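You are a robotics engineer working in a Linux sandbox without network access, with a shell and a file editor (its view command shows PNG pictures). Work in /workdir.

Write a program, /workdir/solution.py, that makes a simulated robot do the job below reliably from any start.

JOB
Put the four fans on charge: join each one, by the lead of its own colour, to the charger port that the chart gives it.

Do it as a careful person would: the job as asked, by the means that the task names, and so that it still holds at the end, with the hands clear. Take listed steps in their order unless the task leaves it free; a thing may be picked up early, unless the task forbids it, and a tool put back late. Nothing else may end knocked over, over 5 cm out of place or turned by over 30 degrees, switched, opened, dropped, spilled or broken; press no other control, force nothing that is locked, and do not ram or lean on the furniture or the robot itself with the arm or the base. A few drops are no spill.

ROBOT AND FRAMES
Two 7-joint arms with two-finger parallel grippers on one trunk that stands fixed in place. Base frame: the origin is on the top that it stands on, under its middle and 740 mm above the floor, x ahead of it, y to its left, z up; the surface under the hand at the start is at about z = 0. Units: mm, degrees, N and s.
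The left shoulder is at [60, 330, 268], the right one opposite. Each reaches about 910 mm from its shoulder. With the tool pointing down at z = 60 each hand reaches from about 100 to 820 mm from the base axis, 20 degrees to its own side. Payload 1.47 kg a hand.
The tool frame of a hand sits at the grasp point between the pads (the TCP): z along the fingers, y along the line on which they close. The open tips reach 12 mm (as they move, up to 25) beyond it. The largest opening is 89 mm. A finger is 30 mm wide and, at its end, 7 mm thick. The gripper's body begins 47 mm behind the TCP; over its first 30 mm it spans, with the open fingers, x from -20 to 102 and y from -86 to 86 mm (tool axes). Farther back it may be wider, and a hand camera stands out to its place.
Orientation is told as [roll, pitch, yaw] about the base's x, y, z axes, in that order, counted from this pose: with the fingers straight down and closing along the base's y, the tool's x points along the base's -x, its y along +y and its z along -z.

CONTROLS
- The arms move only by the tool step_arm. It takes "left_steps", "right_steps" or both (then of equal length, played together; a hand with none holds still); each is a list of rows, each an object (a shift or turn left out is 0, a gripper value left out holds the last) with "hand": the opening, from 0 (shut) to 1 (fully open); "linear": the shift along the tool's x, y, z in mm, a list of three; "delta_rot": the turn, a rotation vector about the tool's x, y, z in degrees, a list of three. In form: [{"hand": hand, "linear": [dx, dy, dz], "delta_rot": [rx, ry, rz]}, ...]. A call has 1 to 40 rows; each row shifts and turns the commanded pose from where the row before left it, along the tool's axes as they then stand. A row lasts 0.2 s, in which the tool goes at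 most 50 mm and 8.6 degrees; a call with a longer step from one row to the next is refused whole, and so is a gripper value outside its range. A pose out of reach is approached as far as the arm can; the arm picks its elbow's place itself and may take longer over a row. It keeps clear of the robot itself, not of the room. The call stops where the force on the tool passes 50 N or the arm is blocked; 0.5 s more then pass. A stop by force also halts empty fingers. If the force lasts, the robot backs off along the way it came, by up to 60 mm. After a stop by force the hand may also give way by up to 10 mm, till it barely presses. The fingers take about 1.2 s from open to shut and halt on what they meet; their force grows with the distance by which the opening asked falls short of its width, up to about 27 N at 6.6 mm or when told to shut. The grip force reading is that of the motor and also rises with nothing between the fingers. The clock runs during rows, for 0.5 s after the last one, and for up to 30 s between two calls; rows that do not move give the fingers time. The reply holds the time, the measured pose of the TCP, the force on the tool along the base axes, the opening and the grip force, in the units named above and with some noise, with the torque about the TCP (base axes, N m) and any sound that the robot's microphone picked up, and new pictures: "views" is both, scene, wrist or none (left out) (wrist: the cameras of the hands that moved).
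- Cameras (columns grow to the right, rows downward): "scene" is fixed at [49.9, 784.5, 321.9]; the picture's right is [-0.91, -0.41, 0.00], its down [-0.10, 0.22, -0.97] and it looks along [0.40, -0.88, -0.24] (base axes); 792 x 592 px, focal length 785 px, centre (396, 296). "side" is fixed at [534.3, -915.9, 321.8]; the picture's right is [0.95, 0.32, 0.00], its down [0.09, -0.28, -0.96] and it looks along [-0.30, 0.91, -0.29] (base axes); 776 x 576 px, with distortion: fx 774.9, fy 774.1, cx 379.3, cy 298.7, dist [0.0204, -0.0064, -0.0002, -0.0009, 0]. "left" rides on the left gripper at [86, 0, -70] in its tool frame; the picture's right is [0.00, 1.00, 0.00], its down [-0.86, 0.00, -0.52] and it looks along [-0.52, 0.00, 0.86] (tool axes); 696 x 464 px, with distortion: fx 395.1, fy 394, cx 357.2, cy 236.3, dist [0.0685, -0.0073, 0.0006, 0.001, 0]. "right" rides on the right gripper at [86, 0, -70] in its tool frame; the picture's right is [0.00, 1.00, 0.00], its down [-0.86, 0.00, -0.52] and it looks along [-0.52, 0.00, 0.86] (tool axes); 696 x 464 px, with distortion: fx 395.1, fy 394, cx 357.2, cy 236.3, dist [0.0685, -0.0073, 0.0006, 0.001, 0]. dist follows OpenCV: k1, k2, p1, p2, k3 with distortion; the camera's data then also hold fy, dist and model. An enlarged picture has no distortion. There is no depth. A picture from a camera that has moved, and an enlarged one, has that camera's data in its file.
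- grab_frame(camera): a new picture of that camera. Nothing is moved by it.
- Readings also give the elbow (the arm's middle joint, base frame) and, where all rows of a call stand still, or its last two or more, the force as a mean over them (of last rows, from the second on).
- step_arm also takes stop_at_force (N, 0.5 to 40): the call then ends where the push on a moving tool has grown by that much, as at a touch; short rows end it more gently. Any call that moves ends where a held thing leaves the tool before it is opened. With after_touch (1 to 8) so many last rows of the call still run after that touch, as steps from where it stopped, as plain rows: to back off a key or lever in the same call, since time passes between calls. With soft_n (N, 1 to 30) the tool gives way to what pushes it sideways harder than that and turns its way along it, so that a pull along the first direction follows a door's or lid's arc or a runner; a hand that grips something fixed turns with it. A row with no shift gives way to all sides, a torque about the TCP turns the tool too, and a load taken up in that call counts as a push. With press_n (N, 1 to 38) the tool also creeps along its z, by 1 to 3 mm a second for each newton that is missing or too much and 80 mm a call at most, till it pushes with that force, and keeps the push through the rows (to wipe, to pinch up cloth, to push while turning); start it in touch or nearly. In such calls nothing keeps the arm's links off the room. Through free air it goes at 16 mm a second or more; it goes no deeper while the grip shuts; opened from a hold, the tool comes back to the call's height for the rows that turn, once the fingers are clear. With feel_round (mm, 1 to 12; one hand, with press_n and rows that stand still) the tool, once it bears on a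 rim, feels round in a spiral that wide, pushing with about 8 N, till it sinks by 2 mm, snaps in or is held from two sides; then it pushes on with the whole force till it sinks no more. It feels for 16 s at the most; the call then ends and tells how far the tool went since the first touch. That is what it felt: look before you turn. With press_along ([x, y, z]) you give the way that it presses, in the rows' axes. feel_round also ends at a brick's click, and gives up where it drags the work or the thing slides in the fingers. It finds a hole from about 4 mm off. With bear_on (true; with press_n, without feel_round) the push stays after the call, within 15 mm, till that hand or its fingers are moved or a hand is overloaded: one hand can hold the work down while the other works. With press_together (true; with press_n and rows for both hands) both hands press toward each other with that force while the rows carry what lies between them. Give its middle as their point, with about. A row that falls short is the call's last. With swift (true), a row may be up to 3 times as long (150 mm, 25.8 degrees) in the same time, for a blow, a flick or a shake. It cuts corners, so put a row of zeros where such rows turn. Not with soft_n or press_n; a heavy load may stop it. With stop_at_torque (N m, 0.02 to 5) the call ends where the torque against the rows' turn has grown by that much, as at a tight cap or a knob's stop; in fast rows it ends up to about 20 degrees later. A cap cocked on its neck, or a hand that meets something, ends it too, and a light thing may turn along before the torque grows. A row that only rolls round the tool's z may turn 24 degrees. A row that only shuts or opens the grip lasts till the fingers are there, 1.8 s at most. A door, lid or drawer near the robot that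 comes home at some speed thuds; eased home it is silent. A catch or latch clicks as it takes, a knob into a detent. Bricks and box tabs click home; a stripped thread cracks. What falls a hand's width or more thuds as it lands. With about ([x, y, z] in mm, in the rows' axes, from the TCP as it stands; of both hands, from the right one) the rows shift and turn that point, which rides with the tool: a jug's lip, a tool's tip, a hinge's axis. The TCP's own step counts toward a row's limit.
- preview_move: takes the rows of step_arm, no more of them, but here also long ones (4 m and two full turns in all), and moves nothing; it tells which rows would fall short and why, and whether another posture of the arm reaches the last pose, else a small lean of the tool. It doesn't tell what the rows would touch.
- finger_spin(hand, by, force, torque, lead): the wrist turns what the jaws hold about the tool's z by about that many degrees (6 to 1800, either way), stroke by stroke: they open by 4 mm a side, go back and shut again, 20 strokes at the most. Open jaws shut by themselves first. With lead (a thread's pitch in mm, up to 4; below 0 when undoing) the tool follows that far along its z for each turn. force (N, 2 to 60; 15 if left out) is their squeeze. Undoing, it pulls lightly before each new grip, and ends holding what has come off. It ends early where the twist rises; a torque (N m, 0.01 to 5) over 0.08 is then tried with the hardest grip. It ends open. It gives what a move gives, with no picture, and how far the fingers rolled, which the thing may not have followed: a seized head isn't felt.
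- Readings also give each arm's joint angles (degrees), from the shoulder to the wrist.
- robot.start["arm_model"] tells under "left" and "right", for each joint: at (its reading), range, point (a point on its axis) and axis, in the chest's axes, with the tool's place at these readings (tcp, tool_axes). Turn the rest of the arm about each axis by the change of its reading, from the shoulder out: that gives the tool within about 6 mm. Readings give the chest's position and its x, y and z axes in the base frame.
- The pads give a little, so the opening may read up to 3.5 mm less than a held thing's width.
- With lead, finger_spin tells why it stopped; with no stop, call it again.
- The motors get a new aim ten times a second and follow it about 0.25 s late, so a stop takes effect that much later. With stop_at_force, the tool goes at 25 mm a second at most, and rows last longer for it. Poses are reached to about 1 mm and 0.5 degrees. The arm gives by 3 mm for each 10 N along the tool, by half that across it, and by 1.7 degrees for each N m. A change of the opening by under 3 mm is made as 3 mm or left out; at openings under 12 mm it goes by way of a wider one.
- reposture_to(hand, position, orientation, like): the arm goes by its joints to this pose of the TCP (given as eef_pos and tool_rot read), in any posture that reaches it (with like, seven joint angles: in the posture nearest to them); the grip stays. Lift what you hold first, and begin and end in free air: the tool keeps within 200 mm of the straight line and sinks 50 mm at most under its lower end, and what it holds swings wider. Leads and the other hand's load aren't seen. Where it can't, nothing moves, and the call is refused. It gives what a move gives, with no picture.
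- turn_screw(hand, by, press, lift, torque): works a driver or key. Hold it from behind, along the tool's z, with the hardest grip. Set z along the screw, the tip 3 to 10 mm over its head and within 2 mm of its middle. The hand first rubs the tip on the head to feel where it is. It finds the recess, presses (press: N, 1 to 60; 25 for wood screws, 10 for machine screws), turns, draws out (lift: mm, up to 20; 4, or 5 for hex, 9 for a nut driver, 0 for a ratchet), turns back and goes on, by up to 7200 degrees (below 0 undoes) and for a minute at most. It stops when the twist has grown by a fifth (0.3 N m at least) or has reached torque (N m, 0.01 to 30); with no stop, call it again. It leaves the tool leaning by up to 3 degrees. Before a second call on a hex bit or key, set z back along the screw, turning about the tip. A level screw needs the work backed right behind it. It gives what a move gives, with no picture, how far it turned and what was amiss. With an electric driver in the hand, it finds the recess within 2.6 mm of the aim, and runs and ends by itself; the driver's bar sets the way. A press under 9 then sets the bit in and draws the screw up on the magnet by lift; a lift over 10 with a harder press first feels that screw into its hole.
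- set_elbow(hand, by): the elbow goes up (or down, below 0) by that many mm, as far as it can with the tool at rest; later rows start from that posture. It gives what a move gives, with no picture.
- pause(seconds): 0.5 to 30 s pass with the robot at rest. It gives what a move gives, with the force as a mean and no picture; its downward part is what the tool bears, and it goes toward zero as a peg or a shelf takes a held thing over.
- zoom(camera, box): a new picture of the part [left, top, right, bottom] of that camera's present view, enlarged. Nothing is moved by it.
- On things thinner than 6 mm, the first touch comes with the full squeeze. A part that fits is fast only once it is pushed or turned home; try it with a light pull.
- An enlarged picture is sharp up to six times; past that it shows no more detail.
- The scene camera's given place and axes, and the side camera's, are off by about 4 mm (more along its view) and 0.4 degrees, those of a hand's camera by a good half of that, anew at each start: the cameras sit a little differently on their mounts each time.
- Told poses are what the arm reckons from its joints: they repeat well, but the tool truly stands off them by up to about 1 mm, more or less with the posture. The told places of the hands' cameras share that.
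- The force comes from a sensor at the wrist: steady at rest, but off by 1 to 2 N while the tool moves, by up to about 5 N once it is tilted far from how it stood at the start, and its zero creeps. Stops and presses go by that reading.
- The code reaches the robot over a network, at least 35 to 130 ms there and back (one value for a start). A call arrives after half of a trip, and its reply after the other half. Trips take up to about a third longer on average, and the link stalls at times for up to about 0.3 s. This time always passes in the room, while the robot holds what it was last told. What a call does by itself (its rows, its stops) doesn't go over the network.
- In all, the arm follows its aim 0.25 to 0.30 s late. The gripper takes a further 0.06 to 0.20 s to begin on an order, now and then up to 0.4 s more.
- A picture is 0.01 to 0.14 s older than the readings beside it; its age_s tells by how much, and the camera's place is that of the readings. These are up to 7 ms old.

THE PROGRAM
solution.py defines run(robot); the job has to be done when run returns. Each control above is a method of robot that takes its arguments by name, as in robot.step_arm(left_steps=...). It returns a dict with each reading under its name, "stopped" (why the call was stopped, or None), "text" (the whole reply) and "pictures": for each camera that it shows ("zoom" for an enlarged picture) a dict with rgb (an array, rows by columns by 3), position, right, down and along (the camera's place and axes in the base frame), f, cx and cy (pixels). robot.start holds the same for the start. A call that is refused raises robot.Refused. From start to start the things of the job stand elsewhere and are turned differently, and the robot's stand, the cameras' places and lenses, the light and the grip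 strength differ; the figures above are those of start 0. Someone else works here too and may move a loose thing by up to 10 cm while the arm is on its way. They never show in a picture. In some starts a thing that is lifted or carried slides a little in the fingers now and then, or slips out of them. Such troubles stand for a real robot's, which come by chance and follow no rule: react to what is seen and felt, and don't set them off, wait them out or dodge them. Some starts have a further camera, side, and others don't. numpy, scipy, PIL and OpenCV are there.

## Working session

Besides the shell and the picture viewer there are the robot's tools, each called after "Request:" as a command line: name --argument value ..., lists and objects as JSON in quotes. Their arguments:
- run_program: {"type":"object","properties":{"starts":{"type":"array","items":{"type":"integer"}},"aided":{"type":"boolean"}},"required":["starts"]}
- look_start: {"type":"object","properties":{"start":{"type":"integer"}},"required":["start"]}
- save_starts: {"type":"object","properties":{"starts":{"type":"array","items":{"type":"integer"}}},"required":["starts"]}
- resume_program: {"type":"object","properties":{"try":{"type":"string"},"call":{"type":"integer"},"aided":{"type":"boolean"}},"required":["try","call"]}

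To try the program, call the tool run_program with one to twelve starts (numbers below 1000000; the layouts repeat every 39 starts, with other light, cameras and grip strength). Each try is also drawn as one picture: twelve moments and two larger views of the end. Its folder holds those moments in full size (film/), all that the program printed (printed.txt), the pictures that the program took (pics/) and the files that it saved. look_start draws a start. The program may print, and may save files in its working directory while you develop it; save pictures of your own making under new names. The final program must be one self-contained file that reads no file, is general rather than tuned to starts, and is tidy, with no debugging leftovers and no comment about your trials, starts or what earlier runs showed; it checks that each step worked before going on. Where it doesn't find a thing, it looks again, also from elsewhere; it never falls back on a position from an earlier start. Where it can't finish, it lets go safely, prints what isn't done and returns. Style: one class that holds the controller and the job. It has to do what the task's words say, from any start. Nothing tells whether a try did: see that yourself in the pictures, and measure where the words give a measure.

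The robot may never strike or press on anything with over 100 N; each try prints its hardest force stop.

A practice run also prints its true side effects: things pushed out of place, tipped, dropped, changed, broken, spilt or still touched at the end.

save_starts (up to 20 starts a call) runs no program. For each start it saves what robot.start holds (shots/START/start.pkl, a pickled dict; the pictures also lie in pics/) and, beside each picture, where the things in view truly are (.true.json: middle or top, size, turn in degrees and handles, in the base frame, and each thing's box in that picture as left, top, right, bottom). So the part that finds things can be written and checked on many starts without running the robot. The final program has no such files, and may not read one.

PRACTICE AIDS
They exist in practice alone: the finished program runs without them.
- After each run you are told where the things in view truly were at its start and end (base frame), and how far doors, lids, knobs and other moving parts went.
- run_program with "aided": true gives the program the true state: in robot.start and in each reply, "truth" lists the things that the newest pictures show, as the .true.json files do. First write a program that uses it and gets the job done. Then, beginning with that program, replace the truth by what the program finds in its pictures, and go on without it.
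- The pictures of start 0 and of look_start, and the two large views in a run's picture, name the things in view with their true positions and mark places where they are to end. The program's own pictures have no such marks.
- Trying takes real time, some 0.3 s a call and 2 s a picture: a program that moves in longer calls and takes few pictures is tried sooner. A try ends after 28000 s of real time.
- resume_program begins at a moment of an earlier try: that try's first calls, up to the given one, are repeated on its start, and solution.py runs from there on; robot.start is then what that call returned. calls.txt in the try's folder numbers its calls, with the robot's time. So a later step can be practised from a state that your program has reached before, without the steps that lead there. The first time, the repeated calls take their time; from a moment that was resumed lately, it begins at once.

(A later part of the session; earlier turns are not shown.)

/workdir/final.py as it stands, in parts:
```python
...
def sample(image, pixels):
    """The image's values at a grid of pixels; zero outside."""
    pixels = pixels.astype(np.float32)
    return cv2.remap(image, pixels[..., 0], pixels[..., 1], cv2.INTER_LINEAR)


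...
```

Request:
run_program --starts '[20832,57814,68500,42531,57040,55520,45999,76524,5294,58742,55900,67526]' --aided false

```text
start 20832: the program ran to its end; ended at 1335 s after 901 calls; force stops 0; side effects: none; picture: runs/037_start20832/film.png
truly, at the start (base frame, mm): pink charging lead middle [301.0, 536.0, 2.0]; large pink plug middle [178.0, 486.0, 5.0], turned -57.0 degrees; small pink plug middle [205.0, 446.0, 5.0], turned -57.0 degrees; teal charging lead middle [384.0, 307.0, 2.0]; large teal plug middle [255.0, 340.0, 5.0], turned -94.0 degrees; small teal plug middle [253.0, 292.0, 5.0], turned -94.0 degrees; yellow charging lead middle [304.0, -313.0, 3.0]; large yellow plug middle [192.0, -241.0, 5.0], turned -108.0 degrees; small yellow plug middle [176.0, -287.0, 5.0], turned -110.0 degrees; blue charging lead middle [304.0, -320.0, 3.0]; large blue plug middle [178.0, -346.0, 5.0], turned -78.0 degrees; small blue plug middle [190.0, -389.0, 5.0], turned -73.0 degrees; blue hand fan middle [442.0, -109.0, 31.0], turned -90.0 degrees; yellow hand fan middle [442.0, -3.0, 31.0], turned -90.0 degrees; pink hand fan middle [442.0, 209.0, 31.0], turned -90.0 degrees; teal hand fan middle [442.0, 103.0, 31.0], turned -90.0 degrees
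truly, at the end (base frame, mm): pink charging lead middle [386.0, 103.0, 63.0]; large pink plug middle [272.0, 104.0, 46.0], turned 91.0 degrees; small pink plug middle [430.0, 209.0, 58.0], turned 92.0 degrees; teal charging lead middle [386.0, 126.0, 73.0]; large teal plug middle [272.0, 140.0, 45.0], turned 90.0 degrees; small teal plug middle [431.0, 102.0, 58.0], turned 90.0 degrees; yellow charging lead middle [361.0, -43.0, 43.0]; large yellow plug middle [272.0, -40.0, 45.0], turned 90.0 degrees; small yellow plug middle [431.0, -3.0, 58.0], turned -91.0 degrees; blue charging lead middle [326.0, -43.0, 46.0]; large blue plug middle [272.0, 32.0, 45.0], turned 90.0 degrees; small blue plug middle [432.0, -109.0, 58.0], turned 91.0 degrees
All four fans are on charge.
[('ps', ['it did not lie where it had been seen']), ('tl', ['no hand can take it where it lies']), ('bs', ["something lay in the fingers' way"])]

start 57814: the program ran to its end; ended at 1604 s after 1083 calls; force stops 0; side effects: none; picture: runs/037_start57814/film.png
truly, at the start (base frame, mm): pink charging lead middle [327.0, 310.0, 2.0]; large pink plug middle [224.0, 393.0, 5.0], turned -118.0 degrees; small pink plug middle [202.0, 350.0, 5.0], turned -118.0 degrees; teal charging lead middle [275.0, 216.0, 2.0]; large teal plug middle [171.0, 282.0, 5.0], turned -128.0 degrees; small teal plug middle [143.0, 244.0, 5.0], turned -128.0 degrees; yellow charging lead middle [92.0, -207.0, 2.0]; large yellow plug middle [-38.0, -182.0, 5.0], turned -55.0 degrees; small yellow plug middle [-9.0, -221.0, 5.0], turned -55.0 degrees; blue charging lead middle [347.0, -484.0, 2.0]; large blue plug middle [236.0, -410.0, 5.0], turned -113.0 degrees; small blue plug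 middle [219.0, -455.0, 5.0], turned -113.0 degrees; port chart middle [515.0, -28.0, 133.0], turned -91.0 degrees; pink hand fan middle [292.0, 109.0, 31.0], turned -90.0 degrees; teal hand fan middle [292.0, 3.0, 31.0], turned -90.0 degrees; yellow hand fan middle [292.0, -103.0, 31.0], turned -90.0 degrees
truly, at the end (base frame, mm): pink charging lead middle [232.0, -5.0, 59.0]; large pink plug middle [122.0, 4.0, 45.0], turned 91.0 degrees; small pink plug middle [280.0, 108.0, 58.0], turned 92.0 degrees; teal charging lead middle [236.0, 49.0, 70.0]; large teal plug middle [123.0, 39.0, 45.0], turned 90.0 degrees; small teal plug middle [280.0, 3.0, 58.0], turned 90.0 degrees; yellow charging lead middle [197.0, -118.0, 50.0]; large yellow plug middle [121.0, -140.0, 45.0], turned 90.0 degrees; small yellow plug middle [281.0, -104.0, 58.0], turned 90.0 degrees; blue charging lead middle [175.0, -133.0, 66.0]; large blue plug middle [121.0, -68.0, 45.0], turned 90.0 degrees; small blue plug middle [280.0, -210.0, 58.0], turned 90.0 degrees; blue hand fan middle [290.0, -209.0, 31.0], turned -90.0 degrees
All four fans are on charge.
[('ys', ["something lay in the fingers' way", 'no hand can take it where it lies', 'no hand can take it where it lies'])]

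start 68500: the program ran to its end; ended at 1721 s after 1113 calls; force stops 0; side effects: none; picture: runs/037_start68500/film.png
truly, at the start (base frame, mm): pink charging lead middle [327.0, 310.0, 2.0]; large pink plug middle [224.0, 393.0, 5.0], turned -118.0 degrees; small pink plug middle [202.0, 350.0, 5.0], turned -118.0 degrees; teal charging lead middle [275.0, 216.0, 2.0]; large teal plug middle [171.0, 283.0, 5.0], turned -128.0 degrees; small teal plug middle [142.0, 244.0, 5.0], turned -128.0 degrees; yellow charging lead middle [92.0, -207.0, 2.0]; large yellow plug middle [-38.0, -182.0, 5.0], turned -55.0 degrees; small yellow plug middle [-9.0, -221.0, 5.0], turned -55.0 degrees; blue charging lead middle [347.0, -484.0, 2.0]; large blue plug middle [237.0, -410.0, 5.0], turned -113.0 degrees; small blue plug middle [219.0, -455.0, 5.0], turned -113.0 degrees; port chart middle [515.0, -28.0, 133.0], turned -91.0 degrees; blue hand fan middle [292.0, -209.0, 31.0], turned -90.0 degrees; pink hand fan middle [292.0, 109.0, 31.0], turned -90.0 degrees; teal hand fan middle [292.0, 3.0, 31.0], turned -90.0 degrees
truly, at the end (base frame, mm): pink charging lead middle [196.0, 27.0, 54.0]; large pink plug middle [122.0, 4.0, 45.0], turned 90.0 degrees; small pink plug middle [281.0, 109.0, 58.0], turned 92.0 degrees; teal charging lead middle [236.0, 49.0, 67.0]; large teal plug middle [122.0, 39.0, 46.0], turned 90.0 degrees; small teal plug middle [280.0, 2.0, 58.0], turned 90.0 degrees; yellow charging lead middle [198.0, -145.0, 68.0]; large yellow plug middle [122.0, -139.0, 45.0], turned -91.0 degrees; small yellow plug middle [281.0, -103.0, 58.0], turned 90.0 degrees; blue charging lead middle [203.0, -143.0, 73.0];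 large blue plug middle [121.0, -68.0, 45.0], turned 90.0 degrees; small blue plug middle [281.0, -210.0, 58.0], turned 90.0 degrees; blue hand fan middle [291.0, -210.0, 31.0], turned -90.0 degrees
All four fans are on charge.
[('yl', ['no hand can take it where it lies', 'no hand can take it where it lies', 'no hand can take it where it lies']), ('ys', ["something lay in the fingers' way"])]

start 42531: the program ran to its end; ended at 1465 s after 982 calls; force stops 0; side effects: none; picture: runs/037_start42531/film.png
truly, at the start (base frame, mm): pink charging lead middle [194.0, 424.0, 2.0]; large pink plug middle [67.0, 460.0, 5.0], turned -96.0 degrees; small pink plug middle [63.0, 413.0, 5.0], turned -96.0 degrees; teal charging lead middle [251.0, 284.0, 2.0]; large teal plug middle [153.0, 288.0, 5.0], turned -125.0 degrees; small teal plug middle [126.0, 248.0, 5.0], turned -125.0 degrees; yellow charging lead middle [158.0, -159.0, 3.0]; large yellow plug middle [36.0, -146.0, 5.0], turned -84.0 degrees; small yellow plug middle [42.0, -194.0, 5.0], turned -84.0 degrees; blue charging lead middle [250.0, -226.0, 2.0]; large blue plug middle [121.0, -198.0, 5.0], turned -92.0 degrees; small blue plug middle [120.0, -246.0, 5.0], turned -92.0 degrees; blue hand fan middle [342.0, -109.0, 31.0], turned -90.0 degrees; port chart middle [569.0, 36.0, 133.0], turned -89.0 degrees; yellow hand fan middle [342.0, -3.0, 31.0], turned -90.0 degrees; pink hand fan middle [342.0, 209.0, 31.0], turned -90.0 degrees
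truly, at the end (base frame, mm): pink charging lead middle [281.0, 100.0, 58.0]; large pink plug middle [172.0, 104.0, 46.0], turned 90.0 degrees; small pink plug middle [331.0, 208.0, 58.0], turned 91.0 degrees; teal charging lead middle [190.0, 120.0, 67.0]; large teal plug middle [171.0, 140.0, 46.0], turned -90.0 degrees; small teal plug middle [331.0, 103.0, 58.0], turned 89.0 degrees; yellow charging lead middle [246.0, -60.0, 41.0]; large yellow plug middle [172.0, -40.0, 45.0], turned -90.0 degrees; small yellow plug middle [330.0, -3.0, 58.0], turned 92.0 degrees; blue charging lead middle [233.0, -34.0, 63.0]; large blue plug middle [173.0, 32.0, 45.0], turned 90.0 degrees; small blue plug middle [331.0, -109.0, 58.0], turned 90.0 degrees; pink hand fan middle [340.0, 209.0, 31.0], turned -90.0 degrees
All four fans are on charge.
[('pl', ['no hand can take it where it lies']), ('ps', ['no hand can take it where it lies']), ('tl', ['no hand can take it where it lies']), ('yl', ['no hand can take it where it lies']), ('ys', ['it slipped out of the fingers']), ('bs', ['no hand can take it where it lies'])]

start 57040: the program ran to its end; ended at 993 s after 728 calls; force stops 0; side effects: none; picture: runs/037_start57040/film.png
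truly, at the start (base frame, mm): pink charging lead middle [284.0, 249.0, 3.0]; large pink plug middle [156.0, 285.0, 5.0], turned -95.0 degrees; small pink plug middle [153.0, 237.0, 5.0], turned -94.0 degrees; teal charging lead middle [276.0, 202.0, 3.0]; large teal plug middle [146.0, 164.0, 5.0], turned -66.0 degrees; small teal plug middle [173.0, 123.0, 5.0], turned -67.0 degrees; yellow charging lead middle [351.0, -323.0, 3.0]; large yellow plug middle [251.0, -235.0, 5.0], turned -123.0 degrees; small yellow plug middle [229.0, -276.0, 5.0], turned -115.0 degrees; blue charging lead middle [318.0, -376.0, 3.0]; large blue plug middle [186.0, -395.0, 5.0], turned -72.0 degrees; small blue plug middle [204.0, -439.0, 5.0], turned -72.0 degrees; blue hand fan middle [442.0, -209.0, 31.0], turned -90.0 degrees; yellow hand fan middle [442.0, -103.0, 31.0], turned -90.0 degrees; pink hand fan middle [442.0, 109.0, 31.0], turned -90.0 degrees; teal hand fan middle [442.0, 3.0, 31.0], turned -90.0 degrees
truly, at the end (base frame, mm): pink charging lead middle [358.0, 104.0, 62.0]; large pink plug middle [271.0, 4.0, 45.0], turned -91.0 degrees; small pink plug middle [430.0, 110.0, 59.0], turned -90.0 degrees; teal charging lead middle [384.0, 91.0, 56.0]; large teal plug middle [271.0, 40.0, 46.0], turned -91.0 degrees; small teal plug middle [432.0, 4.0, 58.0], turned -89.0 degrees; yellow charging lead middle [355.0, -172.0, 66.0]; large yellow plug middle [272.0, -140.0, 45.0], turned -90.0 degrees; small yellow plug middle [431.0, -104.0, 58.0], turned -91.0 degrees; blue charging lead middle [295.0, -135.0, 56.0]; large blue plug middle [272.0, -68.0, 45.0], turned 89.0 degrees; small blue plug middle [431.0, -209.0, 58.0], turned 90.0 degrees
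All four fans are on charge.
[('yl', ['no hand can take it where it lies'])]

start 55520: the program ran to its end; ended at 1695 s after 1198 calls; force stops 0; side effects: none; picture: runs/037_start55520/film.png
truly, at the start (base frame, mm): pink charging lead middle [267.0, 438.0, 2.0]; large pink plug middle [134.0, 445.0, 5.0], turned -83.0 degrees; small pink plug middle [141.0, 398.0, 5.0], turned -83.0 degrees; teal charging lead middle [511.0, 402.0, 8.0]; large teal plug middle [398.0, 459.0, 5.0], turned -111.0 degrees; small teal plug middle [382.0, 414.0, 5.0], turned -111.0 degrees; yellow charging lead middle [244.0, -114.0, 2.0]; large yellow plug middle [108.0, -114.0, 5.0], turned -53.0 degrees; small yellow plug middle [139.0, -151.0, 5.0], turned -53.0 degrees; blue charging lead middle [407.0, -127.0, 2.0]; large blue plug middle [277.0, -86.0, 5.0], turned -81.0 degrees; small blue plug middle [285.0, -133.0, 5.0], turned -81.0 degrees; blue hand fan middle [442.0, -9.0, 31.0], turned -90.0 degrees; yellow hand fan middle [442.0, 97.0, 31.0], turned -90.0 degrees; pink hand fan middle [442.0, 309.0, 31.0], turned -90.0 degrees; port chart middle [666.0, 152.0, 133.0], turned -91.0 degrees
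truly, at the end (base frame, mm): pink charging lead middle [330.0, 246.0, 69.0]; large pink plug middle [272.0, 204.0, 45.0], turned 90.0 degrees; small pink plug middle [430.0, 309.0, 58.0], turned 91.0 degrees; teal charging lead middle [378.0, 229.0, 49.0]; large teal plug middle [271.0, 240.0, 46.0], turned 90.0 degrees; small teal plug middle [431.0, 203.0, 58.0], turned 91.0 degrees; yellow charging lead middle [377.0, 65.0, 71.0]; large yellow plug middle [273.0, 59.0, 45.0], turned 90.0 degrees; small yellow plug middle [432.0, 97.0, 58.0], turned -90.0 degrees; blue charging lead middle [378.0, 47.0, 61.0]; large blue plug middle [272.0, 132.0, 45.0], turned -90.0 degrees; small blue plug middle [432.0, -10.0, 58.0], turned -90.0 degrees; pink hand fan middle [440.0, 309.0, 31.0], turned -90.0 degrees
All four fans are on charge.
[('ps', ['a lead kept lying on its socket']), ('tl', ['no hand can take it where it lies']), ('ts', ['no hand can take it where it lies', "something lay in the fingers' way"])]

start 45999: the program ran to its end; ended at 1261 s after 869 calls; force stops 0; side effects: none; picture: runs/037_start45999/film.png
truly, at the start (base frame, mm): pink charging lead middle [411.0, 407.0, 2.0]; large pink plug middle [305.0, 487.0, 5.0], turned -116.0 degrees; small pink plug middle [285.0, 443.0, 5.0], turned -116.0 degrees; teal charging lead middle [399.0, 311.0, 2.0]; large teal plug middle [272.0, 341.0, 5.0], turned -96.0 degrees; small teal plug middle [269.0, 293.0, 5.0], turned -96.0 degrees; yellow charging lead middle [472.0, -225.0, 3.0]; large yellow plug middle [337.0, -215.0, 5.0], turned -74.0 degrees; small yellow plug middle [351.0, -261.0, 5.0], turned -74.0 degrees; blue charging lead middle [394.0, -288.0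, 2.0]; large blue plug middle [274.0, -344.0, 5.0], turned -54.0 degrees; small blue plug middle [302.0, -383.0, 5.0], turned -54.0 degrees; blue hand fan middle [442.0, -109.0, 31.0], turned -90.0 degrees; yellow hand fan middle [442.0, -3.0, 31.0], turned -90.0 degrees; pink hand fan middle [442.0, 209.0, 31.0], turned -90.0 degrees; teal hand fan middle [442.0, 103.0, 31.0], turned -90.0 degrees
truly, at the end (base frame, mm): pink charging lead middle [348.0, 108.0, 60.0]; large pink plug middle [272.0, 104.0, 45.0], turned 90.0 degrees; small pink plug middle [431.0, 209.0, 58.0], turned 90.0 degrees; teal charging lead middle [398.0, 158.0, 68.0]; large teal plug middle [272.0, 140.0, 45.0], turned -90.0 degrees; small teal plug middle [431.0, 104.0, 58.0], turned 90.0 degrees; yellow charging lead middle [386.0, -3.0, 61.0]; large yellow plug middle [272.0, -40.0, 45.0], turned -91.0 degrees; small yellow plug middle [432.0, -4.0, 59.0], turned 90.0 degrees; blue charging lead middle [293.0, -33.0, 61.0]; large blue plug middle [271.0, 32.0, 45.0], turned 90.0 degrees; small blue plug middle [430.0, -109.0, 58.0], turned 89.0 degrees
All four fans are on charge.
[('pl', ['it was not found'])]

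start 76524: the program ran to its end; ended at 2312 s after 1570 calls; force stops 0; side effects: none; picture: runs/037_start76524/film.png
truly, at the start (base frame, mm): pink charging lead middle [301.0, 536.0, 2.0]; large pink plug middle [178.0, 486.0, 5.0], turned -57.0 degrees; small pink plug middle [205.0, 446.0, 5.0], turned -57.0 degrees; teal charging lead middle [384.0, 307.0, 2.0]; large teal plug middle [255.0, 340.0, 5.0], turned -94.0 degrees; small teal plug middle [253.0, 292.0, 5.0], turned -94.0 degrees; yellow charging lead middle [304.0, -313.0, 3.0]; large yellow plug middle [192.0, -241.0, 5.0], turned -108.0 degrees; small yellow plug middle [176.0, -287.0, 5.0], turned -110.0 degrees; blue charging lead middle [304.0, -320.0, 3.0]; large blue plug middle [178.0, -346.0, 5.0], turned -78.0 degrees; small blue plug middle [190.0, -389.0, 5.0], turned -73.0 degrees; blue hand fan middle [442.0, -109.0, 31.0], turned -90.0 degrees; pink hand fan middle [442.0, 209.0, 31.0], turned -90.0 degrees; yellow hand fan middle [442.0, -3.0, 31.0], turned -90.0 degrees; teal hand fan middle [442.0, 103.0, 31.0], turned -90.0 degrees
truly, at the end (base frame, mm): pink charging lead middle [332.0, 162.0, 59.0]; large pink plug middle [272.0, 105.0, 45.0], turned 90.0 degrees; small pink plug middle [430.0, 208.0, 58.0], turned -89.0 degrees; teal charging lead middle [386.0, 151.0, 60.0]; large teal plug middle [273.0, 138.0, 46.0], turned 90.0 degrees; small teal plug middle [430.0, 103.0, 58.0], turned 91.0 degrees; yellow charging lead middle [369.0, -48.0, 46.0]; large yellow plug middle [272.0, -40.0, 45.0], turned 90.0 degrees; small yellow plug middle [431.0, -4.0, 58.0], turned -91.0 degrees; blue charging lead middle [340.0, 10.0, 49.0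]; large blue plug middle [272.0, 32.0, 45.0], turned 89.0 degrees; small blue plug middle [431.0, -110.0, 58.0], turned 90.0 degrees
All four fans are on charge.
[('pl', ['it came out again', 'no hand can take it where it lies', 'it did not find its way in']), ('ps', ['it came out again', 'it was not found', 'no hand can take it where it lies']), ('ts', ['a lead kept lying on its socket']), ('bs', ["something lay in the fingers' way"])]

start 5294: the program ran to its end; ended at 965 s after 719 calls; force stops 0; side effects: none; picture: runs/037_start5294/film.png
truly, at the start (base frame, mm): pink charging lead middle [269.0, 223.0, 5.0]; large pink plug middle [147.0, 270.0, 5.0], turned -99.0 degrees; small pink plug middle [141.0, 222.0, 5.0], turned -99.0 degrees; teal charging lead middle [338.0, 265.0, 2.0]; large teal plug middle [216.0, 214.0, 5.0], turned -57.0 degrees; small teal plug middle [243.0, 174.0, 5.0], turned -57.0 degrees; yellow charging lead middle [312.0, -283.0, 2.0]; large yellow plug middle [190.0, -220.0, 5.0], turned -89.0 degrees; small yellow plug middle [192.0, -268.0, 5.0], turned -89.0 degrees; blue charging lead middle [345.0, -403.0, 2.0]; large blue plug middle [239.0, -324.0, 5.0], turned -116.0 degrees; small blue plug middle [219.0, -367.0, 5.0], turned -116.0 degrees; blue hand fan middle [442.0, -209.0, 31.0], turned -90.0 degrees; yellow hand fan middle [442.0, -103.0, 31.0], turned -90.0 degrees; pink hand fan middle [442.0, 109.0, 31.0], turned -90.0 degrees; teal hand fan middle [442.0, 3.0, 31.0], turned -90.0 degrees
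truly, at the end (base frame, mm): pink charging lead middle [349.0, 59.0, 43.0]; large pink plug middle [272.0, 4.0, 45.0], turned 91.0 degrees; small pink plug middle [431.0, 109.0, 58.0], turned -87.0 degrees; teal charging lead middle [391.0, 70.0, 74.0]; large teal plug middle [272.0, 40.0, 45.0], turned 90.0 degrees; small teal plug middle [432.0, 3.0, 58.0], turned -90.0 degrees; yellow charging lead middle [370.0, -123.0, 48.0]; large yellow plug middle [272.0, -140.0, 45.0], turned 90.0 degrees; small yellow plug middle [430.0, -104.0, 58.0], turned -90.0 degrees; blue charging lead middle [363.0, -80.0, 62.0]; large blue plug middle [271.0, -68.0, 45.0], turned 89.0 degrees; small blue plug middle [430.0, -209.0, 58.0], turned 90.0 degrees
All four fans are on charge.
[]

start 58742: the program ran to its end; ended at 885 s after 663 calls; force stops 0; side effects: none; picture: runs/037_start58742/film.png
truly, at the start (base frame, mm): pink charging lead middle [291.0, 273.0, 2.0]; large pink plug middle [187.0, 355.0, 5.0], turned -118.0 degrees; small pink plug middle [166.0, 312.0, 5.0], turned -118.0 degrees; teal charging lead middle [378.0, 128.0, 19.0]; large teal plug middle [268.0, 193.0, 5.0], turned -106.0 degrees; small teal plug middle [256.0, 146.0, 5.0], turned -106.0 degrees; yellow charging lead middle [282.0, -258.0, 2.0]; large yellow plug middle [162.0, -209.0, 5.0], turned -63.0 degrees; small yellow plug middle [185.0, -251.0, 5.0], turned -63.0 degrees; blue charging lead middle [454.0, -374.0, 2.0]; large blue plug middle [326.0, -409.0, 5.0], turned -64.0 degrees; small blue plug middle [348.0, -452.0, 5.0], turned -64.0 degrees; blue hand fan middle [442.0, -209.0, 31.0], turned -90.0 degrees; pink hand fan middle [442.0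, 109.0, 31.0], turned -90.0 degrees; yellow hand fan middle [442.0, -103.0, 31.0], turned -90.0 degrees; teal hand fan middle [442.0, 3.0, 31.0], turned -90.0 degrees
truly, at the end (base frame, mm): pink charging lead middle [352.0, 114.0, 52.0]; large pink plug middle [272.0, 4.0, 46.0], turned -90.0 degrees; small pink plug middle [431.0, 110.0, 59.0], turned -90.0 degrees; teal charging lead middle [381.0, 16.0, 53.0]; large teal plug middle [272.0, 40.0, 45.0], turned 90.0 degrees; small teal plug middle [431.0, 3.0, 59.0], turned 90.0 degrees; yellow charging lead middle [351.0, -101.0, 56.0]; large yellow plug middle [272.0, -140.0, 45.0], turned -90.0 degrees; small yellow plug middle [431.0, -103.0, 58.0], turned 91.0 degrees; blue charging lead middle [368.0, -134.0, 79.0]; large blue plug middle [271.0, -68.0, 45.0], turned -91.0 degrees; small blue plug middle [430.0, -209.0, 58.0], turned 90.0 degrees
All four fans are on charge.
[]

start 55900: the program ran to its end; ended at 1295 s after 894 calls; force stops 0; side effects: none; picture: runs/037_start55900/film.png
truly, at the start (base frame, mm): pink charging lead middle [450.0, 329.0, 2.0]; large pink plug middle [333.0, 392.0, 5.0], turned -108.0 degrees; small pink plug middle [319.0, 346.0, 5.0], turned -108.0 degrees; teal charging lead middle [297.0, 252.0, 2.0]; large teal plug middle [192.0, 302.0, 5.0], turned -128.0 degrees; small teal plug middle [163.0, 264.0, 5.0], turned -128.0 degrees; yellow charging lead middle [434.0, -335.0, 2.0]; large yellow plug middle [316.0, -274.0, 5.0], turned -107.0 degrees; small yellow plug middle [303.0, -321.0, 5.0], turned -107.0 degrees; blue charging lead middle [313.0, -352.0, 2.0]; large blue plug middle [203.0, -273.0, 5.0], turned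 -97.0 degrees; small blue plug middle [198.0, -321.0, 5.0], turned -97.0 degrees; blue hand fan middle [392.0, -159.0, 31.0], turned -90.0 degrees; yellow hand fan middle [392.0, -53.0, 31.0], turned -90.0 degrees; port chart middle [621.0, 0.0, 133.0], turned -90.0 degrees; pink hand fan middle [392.0, 159.0, 31.0], turned -90.0 degrees
truly, at the end (base frame, mm): pink charging lead middle [333.0, 121.0, 80.0]; large pink plug middle [222.0, 55.0, 46.0], turned -90.0 degrees; small pink plug middle [381.0, 159.0, 58.0], turned 90.0 degrees; teal charging lead middle [305.0, 91.0, 45.0]; large teal plug middle [222.0, 90.0, 46.0], turned 90.0 degrees; small teal plug middle [381.0, 54.0, 58.0], turned -90.0 degrees; yellow charging lead middle [278.0, -91.0, 59.0]; large yellow plug middle [221.0, -90.0, 45.0], turned -90.0 degrees; small yellow plug middle [381.0, -54.0, 58.0], turned -92.0 degrees; blue charging lead middle [299.0, -80.0, 57.0]; large blue plug middle [223.0, -18.0, 45.0], turned 89.0 degrees; small blue plug middle [380.0, -159.0, 58.0], turned 90.0 degrees
All four fans are on charge.
[('ys', ['a lead kept lying on its socket'])]

start 67526: the program ran to its end; ended at 923 s after 677 calls; force stops 0; side effects: none; picture: runs/037_start67526/film.png
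truly, at the start (base frame, mm): pink charging lead middle [248.0, 257.0, 2.0]; large pink plug middle [145.0, 250.0, 5.0], turned -115.0 degrees; small pink plug middle [126.0, 206.0, 5.0], turned -115.0 degrees; teal charging lead middle [382.0, 196.0, 2.0]; large teal plug middle [267.0, 231.0, 5.0], turned -116.0 degrees; small teal plug middle [247.0, 187.0, 5.0], turned -116.0 degrees; yellow charging lead middle [314.0, -319.0, 2.0]; large yellow plug middle [178.0, -311.0, 5.0], turned -73.0 degrees; small yellow plug middle [193.0, -356.0, 5.0], turned -73.0 degrees; blue charging lead middle [465.0, -391.0, 2.0]; large blue plug middle [333.0, -390.0, 5.0], turned -80.0 degrees; small blue plug middle [343.0, -437.0, 5.0], turned -80.0 degrees; blue hand fan middle [442.0, -209.0, 31.0], turned -90.0 degrees; yellow hand fan middle [442.0, -103.0, 31.0], turned -90.0 degrees; pink hand fan middle [442.0, 109.0, 31.0], turned -90.0 degrees; teal hand fan middle [442.0, 3.0, 31.0], turned -90.0 degrees
truly, at the end (base frame, mm): pink charging lead middle [329.0, 113.0, 53.0]; large pink plug middle [272.0, 5.0, 45.0], turned -91.0 degrees; small pink plug middle [431.0, 109.0, 58.0], turned -90.0 degrees; teal charging lead middle [357.0, 42.0, 51.0]; large teal plug middle [272.0, 40.0, 45.0], turned 90.0 degrees; small teal plug middle [431.0, 4.0, 58.0], turned -89.0 degrees; yellow charging lead middle [358.0, -111.0, 48.0]; large yellow plug middle [272.0, -140.0, 45.0], turned -91.0 degrees; small yellow plug middle [431.0, -103.0, 58.0], turned -90.0 degrees; blue charging lead middle [370.0, -151.0, 70.0]; large blue plug middle [272.0, -67.0, 45.0], turned -91.0 degrees; small blue plug middle [431.0, -208.0, 58.0], turned 88.0 degrees
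All four fans are on charge.
[]
```

```bash
cd /workdir; cat runs/037_*/log.txt | grep rises | sort | uniq -c; grep -l displaced runs/037_*/log.txt; grep -H "heard" runs/037_*/log.txt | grep -v snap | cut -c1-170; grep -HE "pressed|LOST|Traceback" runs/037_*/log.txt runs/037_*/printed.txt | cut -c1-170; echo; grep -n -B9 -A3 "heard: pop" runs/037_start76524/log.txt | cut -c1-190; grep -E "^==|SETBACK" runs/037_start76524/log.txt
```

```text
    123    rises [ True  True  True  True]
      1    rises [False False False  True]
runs/037_start42531/log.txt:      # 471 reposture_to ['heard: thud'] stopped (right hand): the held thing left the tool; the commanded pose is now the measured one
runs/037_start76524/log.txt:      # 248 step_arm ['heard: pop'] None
runs/037_start76524/log.txt:      # 503 step_arm ['heard: pop'] None
runs/037_start42531/log.txt:   LOST [ 135.5 -138.   176.2] 0.0

174-   slot (array([432.37, 102.57,  42.2 ]), np.float64(0.6), np.float32(0.41), np.float64(0.59)) False
175-      pic 223 left cam [564.791, 78.967, 164.966] [[0.001933, -0.451607, -0.892215], [-0.999835, 0.015246, -0.009883], [0.018066, 0.892087, -0.451503]]
176-   slot (array([432.44, 102.68,  42.2 ]), np.float64(0.1), np.float32(0.96), np.float64(1.0)) False
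177-   socket [432.73 102.5   42.53] False
178-      pic 226 left cam [564.736, 104.322, 130.862] [[0.002494, -0.454766, -0.890607], [-0.99994, 0.008391, -0.007085], [0.010695, 0.890571, -0.454718]]
179-   tight [-0.05  0.14 -0.01] 0.55 None
180-      pic 240 left cam [564.619, 103.876, 102.276] [[0.000219, -0.450022, -0.893017], [-0.999837, 0.016018, -0.008318], [0.018047, 0.892874, -0.449946]]
181-      own set() True False
182-   aside [-49.61  49.38   0.  ]
183:      # 248 step_arm ['heard: pop'] None
184-      pic 255 left cam [564.813, 103.877, 103.538] [[9.3e-05, -0.456244, -0.889854], [-0.999836, 0.016083, -0.008351], [0.018121, 0.889709, -0.456168]]
185-      own {'pink'} False True
186-      # 258 step_arm [] stopped in row 14 (left hand): the force on the tool changed by as much as was asked; the commanded pose now lies on the row's line, as far along as t
--
321-   plan left 90.0 0.38 [ 73. -13. -25. 141.  -7.  52.  23.] False
322-      at 491 right 775.7 [ 359. -243.  326.] [  42.  -13.  -30.  112.    6.  104. -110.] 1.0 [ 0.1  0.3 -0.1]
323-      at 492 right 778.0 [ 300. -500.  350.] [ 17. -46. -32. 127. -23.  94. -99.] 0.0 [-0.3  0.1  0.3]
324-      at 494 left 780.4 [309. 293. 326.] [ 46. -48. -26. 135. -14.  93.  58.] 3.0 [0.1 1.5 0.4]
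325-      at 495 left 782.0 [320.  49. 165.] [ 73. -13. -25. 141.  -7.  52.  23.] 2.0 [0.2 1.2 0. ]
326-   touch [  0.08  -0.19 -12.35] [-0.4  1.2  0.4]
327-   shut [  0.08  -0.29 -12.25] [-0.4  1.2  0.4] 2.0
328-   spots 0.0 [9.]
329-   lay [173.16 -55.21   4.5 ] 20.0 [114.06 -76.72 105.8 ] True True
330:      # 503 step_arm ['heard: pop'] None
331-   laid [-0.86  0.72 -2.4 ] [0.2 1.4 0.8]
332-   rises [ True  True  True  True]
333-SETBACK ('pink', 'small') it was not found
== ('pink', 'small') 36 47.5 15.22
== ('pink', 'large') 113 162.3 25.54
== ('teal', 'small') 185 256.9 34.81
SETBACK ('teal', 'small') a lead kept lying on its socket
== ('pink', 'small') 411 645.4 69.77
SETBACK ('pink', 'small') it was not found
== ('pink', 'small') 522 844.0 119.48
SETBACK ('pink', 'small') no hand can take it where it lies
== ('pink', 'small') 554 923.8 130.89
== ('pink', 'large') 635 1034.0 138.97
SETBACK ('pink', 'large') no hand can take it where it lies
== ('pink', 'large') 681 1111.9 150.43
SETBACK ('pink', 'large') it did not find its way in
== ('pink', 'large') 879 1375.6 168.23
== ('teal', 'small') 999 1524.0 174.44
== ('teal', 'large') 1075 1628.9 180.67
== ('yellow', 'small') 1142 1720.4 186.76
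== ('yellow', 'large') 1220 1825.5 195.42
== ('blue', 'small') 1304 1939.1 205.68
SETBACK ('blue', 'small') something lay in the fingers' way
== ('blue', 'small') 1367 2043.5 225.39
== ('blue', 'large') 1453 2160.0 236.29
```

```bash
cd /workdir; rm -rf src_v11; cp -r src src_v11; cp solution.py debug_v11.py; python strip.py; cp final.py final_v11.py; cp final.py solution.py; grep -c DEBUG solution.py; awk 'length>120' solution.py | wc -l; python -c "import solution"; grep -nE "^\s*#[^-]*$" solution.py | grep -v -- "-----" | cut -c1-140; python - <<'E'
import random
s=random.sample(range(1000,999999),200); out=[]
for x in s:
    if x%39 not in [o%39 for o in out] and len(out)<12: out.append(x)
print(out,[o%39 for o in out])
E
```

```text
unused top set()
unused methods []
unused methods []
unused methods ['__init__']
unread attrs set()
unread fields set()
unused in fitted_lens {'eye'}
unused in fit_slot {'eye'}
2068 lines
0
0
26:# For each colour: its range of hue (degrees), its least saturation, and the weights of red, green
27:# and blue that make it stand out from the bench and from grey things.
33:# A plug's frame lies in the middle of its body's front face: x towards the nose, and z upwards as
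34:# it lay on the bench, flat or on its side. "slot" is the breadth and length of its socket.
42:# The chart leans back; its rows are counted up from its foot, their icons left of its middle.
57:# The edges of the open finger at +y that its hand's camera sees against the background.
61:# How far the fingers slant down to a lying plug, and how high the hand hovers over its work.
66:# How far behind a plug's front face the fingers stay, and how far back they may bear at the most.
68:# How far a plug may be taken from the socket of its other end, with its lead still slack.
70:# How far a lead arches up and out from the socket that it is plugged into.
72:# The robot keeps a hand this far from the axis of its arm's column, and by a margin more from the other's.
74:# Where a slot is felt for: aside, and along the direction that the camera measures worst.
78:# A plug that rises by more than this as the push is eased has something under it, and is not home.
81:# The costs of a plan up to which it counts as easy, and from which on it is hardly to be carried out.
88:# Geometry
155:# The arm
243:# Pictures
417:# Finding the things
855:# Grips and obstacles
944:# The controller and the job
987:    # Readings and controls
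1088:    # Planning and making free moves
1285:    # Getting to know the bench
1420:    # Picking up and laying down
1672:    # Putting a plug in
1916:    # The job
[861830, 9044, 563098, 869472, 5893, 145301, 111850, 51797, 149041, 371383, 627357, 441430] [8, 35, 16, 6, 4, 26, 37, 5, 22, 25, 3, 28]
```

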